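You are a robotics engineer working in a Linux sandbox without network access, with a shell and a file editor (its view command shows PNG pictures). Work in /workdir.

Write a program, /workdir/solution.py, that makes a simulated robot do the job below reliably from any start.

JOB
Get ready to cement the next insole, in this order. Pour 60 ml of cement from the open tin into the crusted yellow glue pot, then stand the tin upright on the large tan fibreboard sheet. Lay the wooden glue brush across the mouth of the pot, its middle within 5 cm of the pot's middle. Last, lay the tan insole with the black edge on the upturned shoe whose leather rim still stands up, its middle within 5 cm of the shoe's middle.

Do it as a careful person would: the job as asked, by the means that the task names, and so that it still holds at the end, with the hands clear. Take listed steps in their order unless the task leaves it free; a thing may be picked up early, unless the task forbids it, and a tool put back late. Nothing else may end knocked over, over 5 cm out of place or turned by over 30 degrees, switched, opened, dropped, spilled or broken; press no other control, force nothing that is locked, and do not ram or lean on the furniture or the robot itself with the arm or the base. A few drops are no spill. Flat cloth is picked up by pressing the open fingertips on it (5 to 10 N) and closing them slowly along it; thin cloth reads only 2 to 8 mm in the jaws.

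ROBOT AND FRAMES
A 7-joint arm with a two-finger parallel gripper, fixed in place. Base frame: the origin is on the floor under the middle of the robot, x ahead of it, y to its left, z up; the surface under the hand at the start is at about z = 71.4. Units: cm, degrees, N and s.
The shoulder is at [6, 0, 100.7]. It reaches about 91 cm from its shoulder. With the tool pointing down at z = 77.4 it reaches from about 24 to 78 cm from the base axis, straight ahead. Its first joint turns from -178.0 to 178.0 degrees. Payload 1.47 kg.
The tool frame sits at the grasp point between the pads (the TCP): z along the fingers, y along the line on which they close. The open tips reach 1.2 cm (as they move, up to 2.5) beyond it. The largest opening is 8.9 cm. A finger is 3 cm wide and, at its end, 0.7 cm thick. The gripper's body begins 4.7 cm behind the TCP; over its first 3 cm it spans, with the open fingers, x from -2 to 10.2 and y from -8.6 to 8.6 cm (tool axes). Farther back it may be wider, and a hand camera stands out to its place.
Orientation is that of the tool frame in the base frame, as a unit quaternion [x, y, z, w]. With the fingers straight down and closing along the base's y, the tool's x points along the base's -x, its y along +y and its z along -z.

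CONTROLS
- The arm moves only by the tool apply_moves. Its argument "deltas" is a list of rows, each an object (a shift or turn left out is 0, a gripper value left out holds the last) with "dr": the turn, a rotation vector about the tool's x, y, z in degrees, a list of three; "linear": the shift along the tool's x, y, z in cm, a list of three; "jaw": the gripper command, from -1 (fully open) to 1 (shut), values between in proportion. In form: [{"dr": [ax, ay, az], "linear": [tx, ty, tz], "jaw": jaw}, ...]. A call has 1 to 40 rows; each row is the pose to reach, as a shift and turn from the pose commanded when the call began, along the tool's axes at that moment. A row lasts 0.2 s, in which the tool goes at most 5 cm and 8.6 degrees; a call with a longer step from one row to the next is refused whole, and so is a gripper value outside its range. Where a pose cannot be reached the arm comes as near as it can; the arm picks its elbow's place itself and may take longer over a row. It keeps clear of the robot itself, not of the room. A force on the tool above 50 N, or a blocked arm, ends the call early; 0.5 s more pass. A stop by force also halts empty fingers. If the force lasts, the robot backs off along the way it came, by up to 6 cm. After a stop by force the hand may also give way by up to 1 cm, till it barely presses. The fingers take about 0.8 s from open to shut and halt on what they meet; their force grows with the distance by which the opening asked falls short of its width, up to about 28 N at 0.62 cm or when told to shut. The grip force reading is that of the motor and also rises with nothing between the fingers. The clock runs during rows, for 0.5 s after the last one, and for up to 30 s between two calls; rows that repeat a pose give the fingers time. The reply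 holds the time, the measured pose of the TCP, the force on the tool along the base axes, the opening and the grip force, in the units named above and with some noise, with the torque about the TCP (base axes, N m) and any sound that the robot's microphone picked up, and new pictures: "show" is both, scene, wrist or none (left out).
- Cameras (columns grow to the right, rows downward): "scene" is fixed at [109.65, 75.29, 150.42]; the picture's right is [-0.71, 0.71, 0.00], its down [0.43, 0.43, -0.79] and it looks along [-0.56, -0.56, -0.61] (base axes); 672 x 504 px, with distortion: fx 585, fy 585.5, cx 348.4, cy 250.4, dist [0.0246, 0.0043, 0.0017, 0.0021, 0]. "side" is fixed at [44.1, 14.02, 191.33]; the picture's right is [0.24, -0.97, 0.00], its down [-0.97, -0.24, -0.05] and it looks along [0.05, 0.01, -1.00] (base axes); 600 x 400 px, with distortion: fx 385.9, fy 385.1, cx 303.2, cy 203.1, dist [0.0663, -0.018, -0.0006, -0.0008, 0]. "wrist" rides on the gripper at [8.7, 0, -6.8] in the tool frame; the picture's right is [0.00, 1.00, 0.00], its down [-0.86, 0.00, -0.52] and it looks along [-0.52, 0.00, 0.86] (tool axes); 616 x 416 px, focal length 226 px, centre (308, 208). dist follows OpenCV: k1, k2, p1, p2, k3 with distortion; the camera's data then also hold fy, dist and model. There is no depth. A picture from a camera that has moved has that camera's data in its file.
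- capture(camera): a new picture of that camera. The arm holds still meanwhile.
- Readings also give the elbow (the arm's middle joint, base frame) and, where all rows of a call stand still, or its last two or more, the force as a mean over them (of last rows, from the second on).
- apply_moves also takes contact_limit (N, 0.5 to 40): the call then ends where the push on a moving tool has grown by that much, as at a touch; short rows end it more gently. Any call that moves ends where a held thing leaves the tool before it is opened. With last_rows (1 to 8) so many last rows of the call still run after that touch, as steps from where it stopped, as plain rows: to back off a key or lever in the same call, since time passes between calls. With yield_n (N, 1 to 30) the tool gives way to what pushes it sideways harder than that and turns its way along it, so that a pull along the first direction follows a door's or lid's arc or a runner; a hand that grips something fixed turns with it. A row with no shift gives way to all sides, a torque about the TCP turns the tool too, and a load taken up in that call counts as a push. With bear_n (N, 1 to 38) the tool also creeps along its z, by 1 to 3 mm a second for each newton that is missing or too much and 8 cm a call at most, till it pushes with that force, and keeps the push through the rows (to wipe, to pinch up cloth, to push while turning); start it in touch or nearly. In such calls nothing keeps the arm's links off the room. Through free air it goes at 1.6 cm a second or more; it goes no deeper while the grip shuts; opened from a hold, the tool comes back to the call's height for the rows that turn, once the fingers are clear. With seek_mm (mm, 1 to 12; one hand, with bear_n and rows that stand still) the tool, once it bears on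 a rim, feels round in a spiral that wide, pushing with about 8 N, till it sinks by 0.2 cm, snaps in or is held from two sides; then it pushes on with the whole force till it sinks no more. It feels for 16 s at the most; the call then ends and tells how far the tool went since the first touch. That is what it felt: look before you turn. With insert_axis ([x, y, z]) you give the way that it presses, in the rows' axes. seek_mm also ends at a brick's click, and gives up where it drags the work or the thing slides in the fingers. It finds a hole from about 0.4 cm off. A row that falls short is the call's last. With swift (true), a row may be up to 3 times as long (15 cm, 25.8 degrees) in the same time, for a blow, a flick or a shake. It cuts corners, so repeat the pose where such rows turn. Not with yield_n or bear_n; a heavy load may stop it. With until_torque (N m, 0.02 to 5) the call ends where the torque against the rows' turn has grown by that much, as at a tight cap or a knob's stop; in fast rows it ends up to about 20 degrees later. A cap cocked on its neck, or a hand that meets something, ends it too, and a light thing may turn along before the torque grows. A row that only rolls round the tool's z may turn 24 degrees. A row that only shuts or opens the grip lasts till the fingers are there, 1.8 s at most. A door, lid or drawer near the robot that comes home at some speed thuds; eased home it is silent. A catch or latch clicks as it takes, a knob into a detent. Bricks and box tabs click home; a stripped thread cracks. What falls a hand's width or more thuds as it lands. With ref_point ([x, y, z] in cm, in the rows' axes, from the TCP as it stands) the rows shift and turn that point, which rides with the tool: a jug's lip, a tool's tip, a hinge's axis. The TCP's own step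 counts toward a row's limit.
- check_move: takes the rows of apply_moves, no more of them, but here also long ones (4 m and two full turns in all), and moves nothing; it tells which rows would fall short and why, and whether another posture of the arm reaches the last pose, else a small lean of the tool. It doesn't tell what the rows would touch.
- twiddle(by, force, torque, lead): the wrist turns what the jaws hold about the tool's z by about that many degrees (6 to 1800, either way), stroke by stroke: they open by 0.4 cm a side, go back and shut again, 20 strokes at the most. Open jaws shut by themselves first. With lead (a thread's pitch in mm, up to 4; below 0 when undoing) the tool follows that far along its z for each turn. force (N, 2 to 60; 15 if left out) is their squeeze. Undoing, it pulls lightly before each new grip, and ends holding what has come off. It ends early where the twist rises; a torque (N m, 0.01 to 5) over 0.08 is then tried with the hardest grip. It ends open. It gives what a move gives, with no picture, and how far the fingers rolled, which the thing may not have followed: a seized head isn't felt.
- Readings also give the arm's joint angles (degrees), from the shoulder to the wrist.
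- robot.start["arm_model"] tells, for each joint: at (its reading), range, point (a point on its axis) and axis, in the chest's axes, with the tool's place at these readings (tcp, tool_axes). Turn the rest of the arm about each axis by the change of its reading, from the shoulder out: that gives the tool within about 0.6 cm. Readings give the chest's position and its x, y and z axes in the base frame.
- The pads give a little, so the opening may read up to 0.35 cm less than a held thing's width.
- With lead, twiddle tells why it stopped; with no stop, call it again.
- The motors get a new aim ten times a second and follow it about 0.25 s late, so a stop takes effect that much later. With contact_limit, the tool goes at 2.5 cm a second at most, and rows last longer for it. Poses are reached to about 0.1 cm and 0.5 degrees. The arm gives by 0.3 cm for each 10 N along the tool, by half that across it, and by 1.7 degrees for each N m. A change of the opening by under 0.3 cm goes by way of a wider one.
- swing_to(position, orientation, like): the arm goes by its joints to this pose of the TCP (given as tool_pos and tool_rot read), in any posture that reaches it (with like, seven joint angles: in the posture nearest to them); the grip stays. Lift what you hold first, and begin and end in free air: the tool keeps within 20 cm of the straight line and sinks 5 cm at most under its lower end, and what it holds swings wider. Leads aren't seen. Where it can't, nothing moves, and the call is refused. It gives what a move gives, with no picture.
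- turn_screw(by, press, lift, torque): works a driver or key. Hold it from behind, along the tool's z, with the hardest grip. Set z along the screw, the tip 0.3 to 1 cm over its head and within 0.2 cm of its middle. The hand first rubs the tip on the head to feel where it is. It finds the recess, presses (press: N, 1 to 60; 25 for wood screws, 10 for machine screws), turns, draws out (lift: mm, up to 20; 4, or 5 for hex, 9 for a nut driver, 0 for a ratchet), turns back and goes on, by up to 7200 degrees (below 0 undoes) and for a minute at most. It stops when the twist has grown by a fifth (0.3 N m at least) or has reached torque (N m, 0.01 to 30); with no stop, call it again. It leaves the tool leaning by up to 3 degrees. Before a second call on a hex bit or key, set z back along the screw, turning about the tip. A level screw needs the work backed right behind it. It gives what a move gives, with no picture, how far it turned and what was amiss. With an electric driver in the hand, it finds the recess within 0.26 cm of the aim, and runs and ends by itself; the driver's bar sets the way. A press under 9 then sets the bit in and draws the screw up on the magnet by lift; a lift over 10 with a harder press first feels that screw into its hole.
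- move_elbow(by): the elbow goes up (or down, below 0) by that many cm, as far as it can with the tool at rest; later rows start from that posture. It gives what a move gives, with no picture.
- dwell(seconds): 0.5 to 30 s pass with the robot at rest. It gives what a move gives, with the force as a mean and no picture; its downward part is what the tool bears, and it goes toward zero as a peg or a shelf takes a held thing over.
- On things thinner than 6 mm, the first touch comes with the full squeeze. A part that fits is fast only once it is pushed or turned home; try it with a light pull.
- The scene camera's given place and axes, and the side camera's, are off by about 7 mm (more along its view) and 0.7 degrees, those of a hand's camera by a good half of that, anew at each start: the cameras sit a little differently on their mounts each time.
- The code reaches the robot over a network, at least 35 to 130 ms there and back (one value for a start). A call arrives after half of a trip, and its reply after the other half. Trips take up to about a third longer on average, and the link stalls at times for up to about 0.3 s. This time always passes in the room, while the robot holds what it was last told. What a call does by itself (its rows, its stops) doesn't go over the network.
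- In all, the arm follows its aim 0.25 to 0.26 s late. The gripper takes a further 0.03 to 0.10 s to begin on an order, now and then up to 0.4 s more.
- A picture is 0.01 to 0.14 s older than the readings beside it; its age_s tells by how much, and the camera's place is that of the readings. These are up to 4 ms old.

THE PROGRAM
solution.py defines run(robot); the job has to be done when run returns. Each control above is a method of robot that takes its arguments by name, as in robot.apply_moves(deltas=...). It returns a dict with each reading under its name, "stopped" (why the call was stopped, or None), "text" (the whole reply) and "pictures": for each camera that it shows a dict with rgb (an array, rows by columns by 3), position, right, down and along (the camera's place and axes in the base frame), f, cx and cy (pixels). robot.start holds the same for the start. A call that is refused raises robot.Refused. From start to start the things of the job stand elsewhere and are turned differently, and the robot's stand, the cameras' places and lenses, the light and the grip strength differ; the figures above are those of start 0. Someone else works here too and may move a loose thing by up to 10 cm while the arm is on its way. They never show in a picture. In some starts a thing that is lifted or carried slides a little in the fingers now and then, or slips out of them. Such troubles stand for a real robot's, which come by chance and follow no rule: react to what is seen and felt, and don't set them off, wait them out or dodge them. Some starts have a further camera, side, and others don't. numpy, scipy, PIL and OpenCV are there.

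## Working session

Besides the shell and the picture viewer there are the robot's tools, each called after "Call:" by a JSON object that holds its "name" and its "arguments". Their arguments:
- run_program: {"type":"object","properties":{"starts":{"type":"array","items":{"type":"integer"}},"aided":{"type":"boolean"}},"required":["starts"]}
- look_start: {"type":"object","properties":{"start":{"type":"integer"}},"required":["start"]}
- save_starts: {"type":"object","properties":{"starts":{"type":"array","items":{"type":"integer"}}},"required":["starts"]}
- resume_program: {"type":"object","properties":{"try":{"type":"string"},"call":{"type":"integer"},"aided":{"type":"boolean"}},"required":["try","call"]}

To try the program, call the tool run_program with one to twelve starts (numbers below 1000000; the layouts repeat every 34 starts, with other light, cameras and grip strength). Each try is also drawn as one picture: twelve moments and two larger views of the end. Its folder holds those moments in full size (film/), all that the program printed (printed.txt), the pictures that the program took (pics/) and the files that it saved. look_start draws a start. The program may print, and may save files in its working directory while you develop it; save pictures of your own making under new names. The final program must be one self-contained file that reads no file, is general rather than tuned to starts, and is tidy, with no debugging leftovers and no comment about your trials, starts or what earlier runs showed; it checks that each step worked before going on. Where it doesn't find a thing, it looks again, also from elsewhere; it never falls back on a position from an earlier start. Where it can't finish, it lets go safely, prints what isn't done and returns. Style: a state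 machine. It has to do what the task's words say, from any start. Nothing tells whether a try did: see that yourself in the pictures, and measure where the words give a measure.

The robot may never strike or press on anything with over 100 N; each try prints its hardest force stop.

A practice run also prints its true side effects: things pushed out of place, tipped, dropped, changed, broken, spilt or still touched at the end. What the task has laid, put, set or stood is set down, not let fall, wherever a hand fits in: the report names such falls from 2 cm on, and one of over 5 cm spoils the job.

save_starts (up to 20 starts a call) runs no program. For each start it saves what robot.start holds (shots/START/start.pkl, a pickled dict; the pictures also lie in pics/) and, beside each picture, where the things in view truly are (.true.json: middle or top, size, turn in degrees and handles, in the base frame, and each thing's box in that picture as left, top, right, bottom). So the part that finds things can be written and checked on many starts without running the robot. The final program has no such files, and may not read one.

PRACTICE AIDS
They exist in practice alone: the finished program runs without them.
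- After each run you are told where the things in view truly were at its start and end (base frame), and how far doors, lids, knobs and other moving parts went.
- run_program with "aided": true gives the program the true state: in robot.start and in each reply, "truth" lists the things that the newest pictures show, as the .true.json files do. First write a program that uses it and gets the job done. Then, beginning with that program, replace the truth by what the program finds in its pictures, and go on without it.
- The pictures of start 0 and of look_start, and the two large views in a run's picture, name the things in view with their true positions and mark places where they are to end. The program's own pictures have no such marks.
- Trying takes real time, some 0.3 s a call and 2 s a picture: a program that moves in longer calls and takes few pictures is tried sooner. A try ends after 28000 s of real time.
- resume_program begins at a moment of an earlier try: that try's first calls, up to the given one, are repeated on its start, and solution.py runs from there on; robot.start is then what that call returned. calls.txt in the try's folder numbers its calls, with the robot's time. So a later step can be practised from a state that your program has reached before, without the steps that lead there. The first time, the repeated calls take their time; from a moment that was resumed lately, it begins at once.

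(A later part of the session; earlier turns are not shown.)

```bash
cd /workdir && ls && cat src/a_head.py src/b_arm.py
```

```text
dev
out
pics
runs
shots
solution.py
src
start0
"""Pour cement into the glue pot, stand the tin on the fibreboard sheet, lay the
brush across the pot and lay the insole on the upturned shoe.

Lengths are in cm, angles in degrees and forces in N, all in the base frame.
"""
import itertools
from types import SimpleNamespace as Thing

import cv2
import numpy as np
from scipy import ndimage
from scipy.optimize import least_squares
from scipy.spatial.transform import Rotation

UP = np.array([0.0, 0.0, 1.0])


class Trouble(Exception):
    """A step did not work out; the message tells what was seen or felt."""


# ---------------------------------------------------------------- geometry

def unit(v):
    return v / np.linalg.norm(v, axis=-1, keepdims=True)


def sin(angle):
    return np.sin(np.radians(angle))


def cos(angle):
    return np.cos(np.radians(angle))


def wrap(angle, period=360):
    return (angle + period / 2) % period - period / 2


def heading(angle):
    return np.array([cos(angle), sin(angle), 0.0])


def azimuth(v):
    return np.degrees(np.arctan2(v[1], v[0]))


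def at_height(p, z):
    return np.array([p[0], p[1], z])


def apart(p, q):
    """Horizontal distance between two points."""
    return np.hypot(p[0] - q[0], p[1] - q[1])


def turn(vector):
    """Rotation matrix of a rotation vector in degrees."""
    return Rotation.from_rotvec(np.array(vector, float), degrees=True).as_matrix()


def turn_vector(matrix):
    return Rotation.from_matrix(matrix).as_rotvec(degrees=True)


def hand(camera, toward=0.0, lean=0.0):
    """Tool axes with the camera on the side `camera` and the fingers pointing
    down, then leaned so that they point toward the azimuth `toward`."""
    down = turn(camera * UP) @ np.diag([1.0, -1.0, -1.0])
    return turn(lean * heading(toward - 90)) @ down


def segment_distance(points, a, b):
    along = np.clip((points - a) @ (b - a) / ((b - a) @ (b - a)), 0, 1)
    return np.linalg.norm(points - a - along[:, None] * (b - a), axis=1).min()


# --------------------------------------------------------------------- arm

FULL_OPENING = 8.87
FINGER_LENGTH = 2.5       # how far the nearly shut tips reach beyond the TCP
ARM_REACH = 64.0          # shoulder to wrist, a little short of the full stretch
WRIST_BACK, WRIST_ASIDE = 24.7, 7.6


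def fingertip(opening):
    """How far the tips reach beyond the TCP; they move on a 5.5 cm link."""
    return FINGER_LENGTH - 5.5 + np.sqrt(5.5 ** 2 - (opening / 2 - 0.89) ** 2)


class Arm:
    """Moves the tool along arcs round the shoulder, which keeps the last joint
    inside its range and the elbow over the arm."""

    def __init__(self, robot):
        self.robot = robot
        start = robot.start
        self.shoulder = (np.array(start["chest position"]) + np.array(
            start["arm_model"]["point"][0]) @ np.array(start["chest axes"]))
        self.read(start)

    def read(self, reply):
        self.reply = reply
        self.p = np.array(reply["tool_pos"], float)
        self.R = Rotation.from_quat(reply["tool_rot"]).as_matrix()
        self.opening = reply["opening"]
        return reply

    def bearing(self, p):
        return azimuth(p - self.shoulder)

    def radius(self, p):
        return apart(p, self.shoulder)

    def point(self, bearing, radius, z):
        return at_height(self.shoulder + radius * heading(bearing), z)

    def lean_to_reach(self, p):
        """The least outward lean of the tool with which the arm gets to p."""
        for lean in range(60):
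            out = self.radius(p) - WRIST_BACK * sin(lean) - WRIST_ASIDE * cos(lean)
            up = p[2] - self.shoulder[2] + WRIST_BACK * cos(lean) - WRIST_ASIDE * sin(lean)
            if np.hypot(out, up) <= ARM_REACH:
                break
        return lean

    def to_polar(self, p, R):
        """Bearing, radius, height, spin and the two leans of a pose."""
        bearing = self.bearing(p)
        local = turn(-bearing * UP) @ R
        toward, lean = azimuth(local[:, 2]), np.degrees(np.arccos(np.clip(-local[2, 2], -1, 1)))
        tip = lean * heading(toward - 90)
        spin = azimuth((turn(-tip) @ local)[:, 0])
        return np.array([bearing, self.radius(p), p[2], spin, tip[0], tip[1]])

    def from_polar(self, q):
        bearing, radius, z, spin, *tip = q
        return self.point(bearing, radius, z), turn(bearing * UP) @ turn([*tip, 0]) @ hand(spin)

    def steps(self, poses, speed, rate):
        """Poses 0.2 s apart through the given ones, eased in and out."""
        knots = [self.to_polar(self.p, self.R)] + [self.to_polar(*pose) for pose in poses]
        fine = np.vstack([np.linspace(a, b, 12) for a, b in zip(knots, knots[1:])])
        places, axes = map(np.array, zip(*map(self.from_polar, fine)))
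        shift = np.linalg.norm(np.diff(places, axis=0), axis=1)
        swing = np.linalg.norm(turn_vector(axes[1:] @ axes[:-1].transpose(0, 2, 1)), axis=1)
        cost = np.r_[0, np.cumsum(np.maximum(shift / speed, swing / rate) / 0.2 + 1e-9)]
        count = np.arange(1, int(np.ceil(cost[-1])) + 3)
        pace = np.cumsum(np.minimum(3, np.minimum(count, count[::-1])) / 3)
        marks = pace / pace[-1] * cost[-1]
        columns = [np.interp(marks, cost, column) for column in fine.T]
        return [self.from_polar(q) for q in np.transpose(columns)]

    def follow(self, poses, speed=20, rate=36, opening=None, look=False, touch=None):
        """Go through the poses at `speed` cm/s and `rate` degrees/s at most.
        With `touch`, stop at a push of that many N and tell whether one came."""
        steps = self.steps(poses, speed, rate)
        steps += steps[-1:] * (3 if look else 0)
        while steps:
            rows = []
            for p, R in steps[:40]:
                dr = turn_vector(self.R.T @ R)
                if rows and np.linalg.norm(dr) > 165:
                    break
                rows.append({"linear": (self.R.T @ (p - self.p)).tolist(), "dr": dr.tolist()})
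                if opening is not None:
                    rows[-1]["jaw"] = 1 - 2 * opening / FULL_OPENING
            steps = steps[len(rows):]
            options = {"contact_limit": touch} if touch else {}
            if look and not steps:
                options["show"] = "wrist"
            stopped = self.read(self.robot.apply_moves(deltas=rows, **options))["stopped"]
            if stopped: print('STOP', stopped)
            if stopped and touch:
                return True
            if stopped:
                raise Trouble("the arm was stopped: " + stopped)
        if np.linalg.norm(self.p - poses[-1][0]) > 1.0:
            raise Trouble("the arm fell short of its aim")
        return False

    def move(self, p, R=None, **options):
        return self.follow([(p, self.R if R is None else R)], **options)

    def set_fingers(self, opening, seconds=0.0):
        """Bring the fingers to an opening (0 grips), evenly over `seconds`."""
        widths = np.linspace(self.opening, opening, int(seconds / 0.2) + 2)[1:].tolist()
        rows = [{"jaw": float(np.clip(1 - 2 * w / FULL_OPENING, -1, 1))} for w in widths + [opening] * 3]
        self.read(self.robot.apply_moves(deltas=rows))

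    def raise_elbow(self):
        """Swing the elbow back over the arm when it has strayed to one side."""
        joints = self.reply["joint angles"]
        if abs(joints[2]) > 15:
            try:
                self.read(self.robot.move_elbow(by=20))
            except self.robot.Refused:
                pass

    def weigh(self, seconds):
        """The load that hangs on the tool, as a mean over that time."""
        spells = int(np.ceil(seconds / 30))
        forces = [self.read(self.robot.dwell(seconds=seconds / spells))["mean force"][2]
                  for _ in range(spells)]
        return -np.mean(forces)


def clearance(post, p, R, opening, cargo=()):
    """Gap between the post and the hand at a pose. `cargo` lists held things as
    (end, end, radius) in the tool frame."""
    if post is None:
        return np.inf
    points = (post.line - p) @ R
    wide = max(opening / 2 + 4.2, 5.8)
    boxes = np.array([[-1.5, 1.5, -opening / 2 - 1.5, opening / 2 + 1.5, -3, 2.5],
                      [-2, 2, -wide, wide, -9, -3], [-3.8, 3.8, -5.4, 5.4, -16, -6.5],
                      [-6, 0, -2.5, 2.5, -13, -8], [0, 10.5, -2.6, 2.6, -13, -4.7]])[:, None]
    outside = np.maximum(np.maximum(boxes[..., 0::2] - points, points - boxes[..., 1::2]), 0)
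    wrist = (np.array([0, 0, -16.0]), np.array([0, 0, -26.0]), 5.5)
    gaps = [segment_distance(points, a, b) - radius for a, b, radius in (wrist, *cargo)]
    return min(np.linalg.norm(outside, axis=2).min(), *gaps) - post.radius
```

```bash
cd /workdir && cat src/truth_job.py
```

```text
import pickle
class Job:
    def __init__(s, robot):
        s.robot=robot; s.arm=Arm(robot); s.T={}; s.log=[]; s.first={}; s.note('start'); s.bench=72.0
        pot=s.T['yellow glue pot']; Rz=turn((pot['yaw']+120)*UP); z=np.arange(0,70,1.0)[:,None]
        s.post=Thing(line=(np.array([8.9,-1.2,72])+z*np.array([-0.05,-0.007,1]))@Rz.T+at_height(pot['centre'],0),radius=1.6)
    def note(s,label):
        o=s.arm.reply
        for t in o.get('truth',[]):
            if 'size' not in t: continue
            old=s.T.get(t['name'])
            if old and np.linalg.norm(np.subtract(old['centre'],t['centre']))>1.0 and t['name']!=getattr(s,'held',None) and t['name'] in ('cement tin','yellow glue pot','tan fibreboard sheet','glue brush','leather-backed tan insole','cemented black shoe','plain tan insole'): print('MOVED',label,t['name'],old['centre'],t['centre'],old['yaw'],t['yaw'])
            s.T[t['name']]=t
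        for c,p in o.get('pictures',{}).items():
            q={k:v for k,v in p.items() if k!='rgb'}; q['png']=cv2.imencode('.png',p['rgb'])[1]
            s.log.append(dict(label=label,cam=c,pic=q,truth=o.get('truth'),p=s.arm.p,R=s.arm.R,opening=s.arm.opening))
        s.say(label)
    def say(s,label):
        o=s.arm.reply; h=getattr(s,'held',None); extra=''
        if h and o.get('pictures') and any(t['name']==h for t in o.get('truth',[])): t=s.T[h]; extra='in hand %s tilt %s yaw %d'%(np.round(s.arm.R.T@(np.array(t['centre'])-s.arm.p),2).tolist(),t['tilt'],wrap(t['yaw']-azimuth(s.arm.R[:,0])))
        print('%5.0f %-12s'%(o['time'],label),np.round(o['joint angles']).astype(int).tolist(),o['opening'],o['gripper_force'],extra)
    def look(s,label,p,R,**kw):
        s.arm.move(p,R,look=True,**kw); s.note(label)
    def c(s,name): return np.array(s.T[name]['centre'],float)
    def travel(s,p,R,**kw):
        a=s.arm; q0=a.to_polar(a.p,a.R); q1=a.to_polar(p,R); r=min(q0[1],q1[1]); z=max(q0[2],q1[2])
        foot=s.post.line[25]; b=a.bearing(foot)
        if min(q0[0],q1[0])-8<b<max(q0[0],q1[0])+8: r=min(r,a.radius(foot)-20)
        k0=q0.copy(); k0[1:3]=r,z; k1=q1.copy(); k1[1:3]=r,z
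        a.follow([a.from_polar(k0),a.from_polar(k1),(p,R)],**kw)
    def survey(s):
        a=s.arm; cam=s.robot.start['pictures']['scene']; o=np.array(cam['position']); d=np.array(cam['along'])
        mid=a.bearing(o+d*(75-o[2])/d[2]); print('mid',mid,a.bearing(s.c('yellow glue pot')))
        q=a.to_polar(a.p,a.R); q[1:3]=min(q[1],36),108; a.move(*a.from_polar(q))
        for db,spin,lean,r in [(50,0,45,40),(25,50,30,38),(20,-20,45,42),(-5,0,50,42),(-15,-55,25,36),(-35,0,35,40)]:
            b=mid+db; s.look('survey',a.point(b,r,106),hand(b+spin,b,lean),opening=FULL_OPENING)
    def take_tin(s):
        a=s.arm; N='cement tin'
        def pose():
            c=s.c(N); b=a.bearing(c); return at_height(c+2.75*heading(b),c[2]+3.75+FINGER_LENGTH),hand(b+90)
        p,R=pose(); s.travel(p+14*UP,R,look=True); s.note('tin far'); a.raise_elbow()
        for _ in range(3):
            p,R=pose(); s.look('tin near',p+4*UP,R,opening=2.6)
            if np.linalg.norm(pose()[0]-p)<0.5: break
        p,R=pose(); print('touch',a.move(p,R,speed=5,touch=4)); a.set_fingers(0); s.held=N
        s.look('tin held',a.p+1.5*UP,a.R,speed=5)
        s.look('tin up',a.p+11*UP,a.R,speed=8); print('weight',a.weigh(3))
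    def station(s):
        a=s.arm; pot=s.c('yellow glue pot'); b=a.bearing(pot)
        p=at_height(pot-7*heading(b)+10*heading(b+90),s.bench+24); return p,a.bearing(p)
    def view_pot(s,**kw):
        a=s.arm; pot=s.c('yellow glue pot'); b=a.bearing(pot)
        p=at_height(pot-15*heading(b)+1*heading(b+90),s.bench+24); s.travel(p,hand(b+90),look=True,**kw); s.note('pot view')
        p,b=s.station(); s.look('station',p,hand(b+90),**kw); a.raise_elbow()
    def pour(s):
        a=s.arm; s.view_pot(speed=12,rate=20)
        p,b=s.station(); pot=s.c('yellow glue pot'); axis=s.T['yellow glue pot']['yaw']; lip=np.array([0,-5.75,0.75]); rim=s.bench+6.6
        def pose(at,az,t):
            R=hand(az+90,az,t); return at-R@lip,R
        def over(az,t): return pose(at_height(pot+0.5*heading(az),rim+0.9+1.5/sin(t)+max(0,5.6*cos(t)/sin(t))),az,t)
        tin=[(np.array([0,-2.75,3.75]),np.array([0,-2.75,9.75]),4.6)]
        def score(az): return min(2.5,*[clearance(s.post,*over(az,t),1,tin) for t in (65,85)])-abs(wrap(az-axis,180))/20
        az=max(np.arange(-30,31,2)+a.bearing(pot),key=score); print('az',az-a.bearing(pot),wrap(az-axis,180),[round(clearance(s.post,*over(az,t),1,tin),1) for t in (65,85)])
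        L=at_height(p-3*heading(b),s.bench+22)
        a.follow([pose(L,b,t) for t in (0,20,40,65)],speed=10,rate=15); s.say('tilted'); a.raise_elbow()
        q,R=over(az,65); side=(q+3*heading(az+90)+3*UP,R)
        a.follow([side],speed=8,rate=15,look=True); s.note('beside'); a.raise_elbow()
        s.look('over',q,R,speed=5)
        w0=a.weigh(15); print('w0',w0); t=81.5
        for k in range(1):
            a.follow([over(az,x) for x in np.linspace(65,t,5)],speed=5,rate=6,look=True); s.note('tip %.1f'%t); a.weigh(5)
            a.follow([over(az,x) for x in np.linspace(t,65,5)],speed=5,rate=10)
            ml=(w0-a.weigh(15))/0.0084; print('ml',round(ml))
            if ml>55: break
            t+=min(5,(60-ml)/9)
        s.look('poured',a.p,a.R)
        a.follow([side,pose(L,b,65)],speed=8,rate=15); a.raise_elbow()
        a.follow([pose(L,b,t) for t in (40,20,0)],speed=10,rate=15,look=True); s.note('upright')
    def stand_tin(s):
        a=s.arm; p,b=s.station(); s.look('spun',p,hand(b-90),speed=10,rate=25); a.raise_elbow()
        c=s.c('tan fibreboard sheet'); b=a.bearing(c); h=heading(b)
        def pose(c,lean):
            R=hand(b-90,b,lean); return at_height(c,s.bench+0.2)-4.5*h-R@np.array([0,-2.75+4.5,11.75]),R
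        c=c-np.clip(a.radius(c)-74.5,0,2.5)*h
        lean=next(l for l in range(30) if a.lean_to_reach(pose(c,l)[0])<=l); p,R=pose(c,lean); print('lean',lean)
        s.look('over sheet',p+5*UP-3*h,R,speed=10)
        a.move(p+1*UP,R,speed=6); print('touch',a.move(p-0.8*UP,R,speed=2,touch=2.5),np.round(a.p-p,2)); s.say('down')
        a.set_fingers(2.8+22*sin(lean),1.5); s.look('released',a.p-5*a.R[:,2],a.R,speed=5); s.held=None
        s.look('tin stood',a.p+6*UP-6*h,a.R,opening=FULL_OPENING); print(s.T['cement tin'])
        p,b=s.station(); a.move(p,hand(b-90)); a.move(p,hand(b+90))
    def take_brush(s):
        a=s.arm; N='glue brush'
        def pose():
            c=s.c(N); y=a.bearing(c)+90; y+=wrap(s.T[N]['yaw']-y,180); return at_height(c,s.bench+FINGER_LENGTH),hand(y)
        p,R=pose(); s.travel(p+15*UP,R,look=True); s.note('brush far'); a.raise_elbow()
        for _ in range(3):
            p,R=pose(); s.look('brush near',p+4*UP,R,opening=3.6)
            if np.linalg.norm(pose()[0]-p)<0.5: break
        p,R=pose(); a.move(p+0.8*UP,R,speed=8); print('touch',a.move(p-0.5*UP,R,speed=2,touch=3),np.round(a.p-p,2)); a.move(a.p+0.12*UP); a.set_fingers(0); s.held=N
        s.look('brush held',a.p+3*UP,a.R,speed=5); s.look('brush up',a.p+12*UP,a.R,speed=10)
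    def lay_brush(s):
        a=s.arm; s.view_pot(speed=15)
        pot=s.c('yellow glue pot'); axis=s.T['yellow glue pot']['yaw']; b=a.bearing(pot); rim=s.bench+6.6
        cargo=[(np.array([-8.7,0,2.2]),np.array([8.7,0,2.2]),1.3)]
        def pose(az,lean):
            R=hand(az,az-90,lean); return at_height(pot+0.7*heading(az),rim+0.3)-R@np.array([0,0,2.2]),R
        def score(x): return min(3,clearance(s.post,*pose(*x),3,cargo))-abs(wrap(x[0]-axis-90,180))/40-x[1]/20
        x=max(itertools.product(b+np.arange(50,131,5),(0,5,10,15,20)),key=score); p,R=pose(*x); print('brush az',wrap(x[0]-axis,180),x[1],clearance(s.post,p,R,3,cargo))
        s.look('over pot',p+5*UP+3*heading(b+135),R,speed=10)
        a.move(p+1.5*UP,R,speed=6); print('touch',a.move(p-1*UP,R,speed=1.5,touch=2),np.round(a.p-p,2)); s.say('down')
        a.set_fingers(3.6,1); s.look('released',a.p-5*a.R[:,2],a.R,speed=5); s.held=None
        p,b=s.station(); a.move(p,hand(b+90),opening=FULL_OPENING); b=a.bearing(pot); s.look('brush laid',at_height(pot-12*heading(b),s.bench+24),hand(b+10,b,25)); print(s.T['glue brush'])
    def view_shoe(s):
        a=s.arm; c=s.c('cemented black shoe'); b=a.bearing(c); r=a.radius(c)
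        s.travel(a.point(b+4,r-12,97),hand(b+35,b,30),look=True); s.note('shoe')
        s.look('shoe',a.point(b-4,r-8,97),hand(b-35,b,35))
    def take_insole(s):
        a=s.arm; N='leather-backed tan insole'
        def pose():
            t=s.T[N]; e=heading(t['yaw']); F=turn(6*heading(t['yaw']+90)); c=s.c(N)+F@(-3.0*e+0.5*heading(t['yaw']+90)-0.45*UP)
            R=F@hand(t['yaw']+183); return c-fingertip(4.6)*R[:,2],R
        p,R=pose(); b=a.bearing(p); s.travel(p+17*UP-3*heading(b),hand(b,b,25),look=True); s.note('insole far')
        p,R=pose(); s.look('insole mid',p+12*UP,R); a.raise_elbow()
        for _ in range(3):
            p,R=pose(); s.look('insole near',p+4*UP,R,opening=6.2)
            if np.linalg.norm(pose()[0]-p)<0.5: break
        p,R=pose(); a.move(p+1.2*UP,R,speed=8); print('touch',a.move(p,R,speed=2,touch=2.5),np.round(a.p-p,2)); a.set_fingers(0,0.6); s.held=N
        s.look('insole held',a.p+3*UP,a.R,speed=5); s.look('insole up',at_height(a.p,96),a.R,speed=10)
        s.hold=a.R.T@(s.c(N)-a.p); print(s.T['plain tan insole'])
    def lay_insole(s):
        a=s.arm; N='cemented black shoe'; c=s.c(N); b=a.bearing(c)
        s.look('shoe again',a.point(b-2,a.radius(c)-18,97),hand(s.T[N]['yaw']+183),speed=12,rate=25); a.raise_elbow()
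        c=s.c(N); y=s.T[N]['yaw']; toward=b+wrap(y+90-b,180)
        def pose(lean):
            R=hand(y+183,toward,lean); p=c-R@s.hold
            return at_height(p,84.5+fingertip(4.6)*cos(lean)+3.0*sin(lean)),R
        lean=next(l for l in range(50) if a.lean_to_reach(pose(l)[0]+UP)<=l); p,R=pose(lean); print('lean',lean)
        s.look('over shoe',p+4*UP-3*heading(b),R,speed=10)
        a.move(p+1*UP,R,speed=5); print('touch',a.move(p,R,speed=1.5,touch=2),np.round(a.p-p,2)); s.look('down',a.p,a.R); print(s.T[s.held])
        a.set_fingers(5.8,1); s.look('released',a.p-5*a.R[:,2],a.R,speed=5); print(s.T[s.held]); s.held=None
        s.look('insole laid',a.point(b,a.radius(c)-12,98),hand(b-35,b,30),opening=FULL_OPENING)
def run(robot):
    import sys,traceback; sys.stdout=open('log.txt','w')
    j=Job(robot)
    try:
        for f in (j.survey,j.take_tin,j.pour,j.stand_tin,j.take_brush,j.lay_brush,j.view_shoe,j.take_insole,j.lay_insole): f()
    except Trouble as e: print('TROUBLE',e); j.say('trouble')
    except Exception: print(traceback.format_exc())
    finally: pickle.dump(j.log,open('log.pkl','wb')); sys.stdout.flush(); sys.stdout=sys.__stdout__
```

```bash
cd /workdir && cat dev/common.py dev/ba.py dev/logs.py; ls runs; cat runs/014_start10/log.txt; echo ----; cat runs/014_start15/log.txt
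```

```text
import pickle, json, numpy as np, os, glob
def load(n):
    s=pickle.load(open(f'/workdir/shots/{n}/start.pkl','rb'))
    T={}
    for c in s['pictures']:
        for x in json.load(open(f'/workdir/shots/{n}/pics/000_{c}.true.json'))['things']:
            T.setdefault(x['name'],x)
    return s,T
import cv2
def ray(p,uv):
    uv=np.asarray(uv,float).reshape(-1,1,2)
    K=np.array([[p['f'],0,p['cx']],[0,p.get('fy',p['f']),p['cy']],[0,0,1]])
    n=cv2.undistortPoints(uv,K,np.array(p.get('dist',[0,0,0,0,0]),float)).reshape(-1,2)
    return n[:,:1]*np.array(p['right'])+n[:,1:]*np.array(p['down'])+np.array(p['along'])
def onz(p,uv,z):
    d=ray(p,uv); o=np.array(p['position']); return o+d*((z-o[2])/d[:,2:])
def proj(p,X):
    X=np.asarray(X,float).reshape(-1,3)-np.array(p['position'])
    c=np.stack([X@np.array(p['right']),X@np.array(p['down']),X@np.array(p['along'])],1)
    x,y=c[:,0]/c[:,2],c[:,1]/c[:,2]
    k1,k2,p1,p2,k3=p.get('dist',[0]*5); r=x*x+y*y; g=1+k1*r+k2*r*r+k3*r**3
    xd=x*g+2*p1*x*y+p2*(r+2*x*x); yd=y*g+p1*(r+2*y*y)+2*p2*x*y
    return np.stack([p['f']*xd+p['cx'],p.get('fy',p['f'])*yd+p['cy']],1)
def pic(path):
    p=json.load(open(path+'.json')); p['rgb']=cv2.imread(path+'.png')[:,:,::-1].copy()
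    for k in ['position','right','down','along']: p[k]=np.array(p[k])
    return p
def tri(ps,uvs):
    A=np.zeros((3,3)); b=np.zeros(3)
    for p,uv in zip(ps,uvs):
        d=ray(p,uv)[0]; d/=np.linalg.norm(d); M=np.eye(3)-np.outer(d,d); A+=M; b+=M@np.array(p['position'])
    return np.linalg.solve(A,b)
def save(path,rgb,scale=1):
    if scale!=1: rgb=cv2.resize(rgb,None,fx=scale,fy=scale,interpolation=cv2.INTER_CUBIC if scale>1 else cv2.INTER_AREA)
    cv2.imwrite(path,rgb[:,:,::-1] if rgb.ndim==3 else rgb)
def grid(ims,cols):
    h=max(i.shape[0] for i in ims); w=max(i.shape[1] for i in ims)
    rows=(len(ims)+cols-1)//cols
    out=np.zeros((rows*h,cols*w,3),np.uint8)
    for k,i in enumerate(ims):
        if i.ndim==2: i=np.dstack([i]*3)
        out[k//cols*h:k//cols*h+i.shape[0],k%cols*w:k%cols*w+i.shape[1]]=i
    return out
def ortho(p,x0,x1,y0,y1,z,res):
    xs=np.arange(x0,x1,res); ys=np.arange(y0,y1,res)
    X,Y=np.meshgrid(xs,ys,indexing='ij')
    Z=z(X,Y) if callable(z) else np.full_like(X,z)
    uv=proj(p,np.stack([X,Y,Z],-1)).reshape(len(xs),len(ys),2).astype(np.float32)
    return cv2.remap(p['rgb'],uv[...,0],uv[...,1],cv2.INTER_CUBIC)
def ticks(im,x0,y0,res,step=2):
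    im=im.copy()
    for i in range(0,im.shape[0],int(round(step/res))):
        for j in range(0,im.shape[1],int(round(step/res))): cv2.circle(im,(j,i),1,(0,120,255),-1)
        cv2.putText(im,'%g'%round(x0+i*res,1),(0,i+4),0,0.35,(255,0,0),1)
    for j in range(0,im.shape[1],int(round(step/res))): cv2.putText(im,'%g'%round(y0+j*res,1),(j-8,im.shape[0]-3),0,0.35,(255,0,0),1)
    return im
import sys; sys.path.insert(0,'/workdir/dev')
from common import *
from scipy.optimize import least_squares
from scipy.spatial.transform import Rotation as Rot
import itertools,time
def hand_mask(shape):
    m=np.full(shape[:2],255,np.uint8)
    poly=np.array([[0,400],[75,345],[120,335],[180,245],[208,245],[224,285],[190,385],[170,395],[170,400],[446,400],[446,395],[426,385],[392,285],[408,245],[436,245],[496,335],[541,345],[616,400],[616,416],[0,416]])
    cv2.fillPoly(m,[poly],0); return cv2.erode(m,np.ones((9,9),np.uint8))
def axes(p): return np.stack([p['right'],p['down'],p['along']],1)
def fixed(p,x):
    A=axes(p); u,_,v=np.linalg.svd(A); A=u@v; B=A@Rot.from_rotvec(x[3:6],degrees=True).as_matrix()
    q=dict(p); q['position']=p['position']+A@x[:3]; q['right'],q['down'],q['along']=B.T; return q
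def calibrate(ps,verbose=True):
    sift=cv2.SIFT_create(1500,contrastThreshold=0.02)
    F=[]
    for p in ps:
        g=cv2.cvtColor(p['rgb'],cv2.COLOR_RGB2GRAY); k,d=sift.detectAndCompute(g,hand_mask(g.shape)); F.append((np.array([a.pt for a in k])-0.25,d))
    M=[]
    for i,j in itertools.combinations(range(len(ps)),2):
        if np.linalg.norm(ps[i]['position']-ps[j]['position'])<3: continue
        m=[a for a,b in cv2.BFMatcher().knnMatch(F[i][1],F[j][1],k=2) if a.distance<0.7*b.distance]
        if len(m)>5: M.append((i,j,F[i][0][[a.queryIdx for a in m]],F[j][0][[a.trainIdx for a in m]]))
    def res(x,pts=False):
        Q=[fixed(p,x) for p in ps]; out=[];X=[]
        for i,j,a,b in M:
            d1=ray(Q[i],a); d2=ray(Q[j],b); t=Q[j]['position']-Q[i]['position']
            n=np.cross(d1,d2); nn=(n*n).sum(1)+1e-9
            s1=(np.cross(t,d2)*n).sum(1)/nn; s2=(np.cross(t,d1)*n).sum(1)/nn
            out.append((n@t)/np.sqrt(nn)/np.hypot(s1,s2)*226); X.append(np.c_[Q[i]['position']+d1*s1[:,None],nn])
        return (np.concatenate(out),np.concatenate(X)) if pts else np.concatenate(out)
    x=np.zeros(6)
    for sc in [2,0.7,0.3]:
        x=least_squares(res,x,loss='cauchy',f_scale=sc).x
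    r,X=res(x,True)
    if verbose: print(np.round(x,3),len(r),'med',np.median(np.abs(r)),'before',np.median(np.abs(res(np.zeros(6)))))
    return x,X[(np.abs(r)<0.5)&(X[:,3]>0.02)][:,:3]
if __name__=='__main__':
    ps=[pic(f[:-4]) for f in sorted(glob.glob(sys.argv[1]+'/pics/*_wrist.png'))]
    t=time.time(); x,X=calibrate(ps); print(time.time()-t)
    h,e=np.histogram(X[:,2],np.arange(70,75,0.1)); print(list(zip(np.round(e,1).tolist(),h.tolist())))
    calibrate(ps[::2]); calibrate(ps[1::2])
import pickle,cv2,numpy as np
def getlog(d):
    L=pickle.load(open(f'/workdir/runs/{d}/log.pkl','rb'))
    for e in L:
        p=e['pic']; p['rgb']=cv2.imdecode(p.pop('png'),1)
        for k in ['position','right','down','along']: p[k]=np.array(p[k])
        e['T']={t['name']:t for t in e['truth'] or []}
    return L
def sheet(es,cols,path,scale=1):
    from common import grid,save
    ims=[]
    for e in es:
        im=e['pic']['rgb'].copy(); cv2.putText(im,e['label'],(5,18),0,0.6,(255,0,0),2); ims.append(im)
    save(path,grid(ims,cols),scale)
003_start0
004_start0
005_start0
006_start0
007_start0
008_start0
009_start0
010_start0
011_start0
012_start0
012_start3
013_start0
013_start3
013_start9
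014_start1
014_start10
014_start12
014_start13
014_start15
014_start2
014_start4
014_start5
014_start6
014_start7
    0 start        [74, -48, -54, 118, -37, 94, -151] 8.91 0.1 
mid 25.664506982153792 49.342819273233346
Traceback (most recent call last):
  File "solution.py", line 369, in run
    for f in (j.survey,j.take_tin,j.pour,j.stand_tin,j.take_brush,j.lay_brush,j.view_shoe,j.take_insole,j.lay_insole): f()
                                                                                                                       ~^^
  File "solution.py", line 259, in survey
    b=mid+db; s.look('survey',a.point(b,r,106),hand(b+spin,b,lean),opening=FULL_OPENING)
              ~~~~~~^^^^^^^^^^^^^^^^^^^^^^^^^^^^^^^^^^^^^^^^^^^^^^^^^^^^^^^^^^^^^^^^^^^^
  File "solution.py", line 246, in look
    s.arm.move(p,R,look=True,**kw); s.note(label)
    ~~~~~~~~~~^^^^^^^^^^^^^^^^^^^^
  File "solution.py", line 183, in move
    return self.follow([(p, self.R if R is None else R)], **options)
           ~~~~~~~~~~~^^^^^^^^^^^^^^^^^^^^^^^^^^^^^^^^^^^^^^^^^^^^^^
  File "solution.py", line 172, in follow
    stopped = self.read(self.robot.apply_moves(deltas=rows, **options))["stopped"]
                        ~~~~~~~~~~~~~~~~~~~~~~^^^^^^^^^^^^^^^^^^^^^^^^
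Refused: row 1 steps farther than a row can; nothing moved

----
    0 start        [-94, -56, 47, 116, 39, 106, 129] 8.89 0.0 
mid 19.249458796727733 46.09463209398859
TROUBLE the arm fell short of its aim
    9 trouble      [-52, -113, 33, 148, 98, 123, -36] 8.89 0.1 
```

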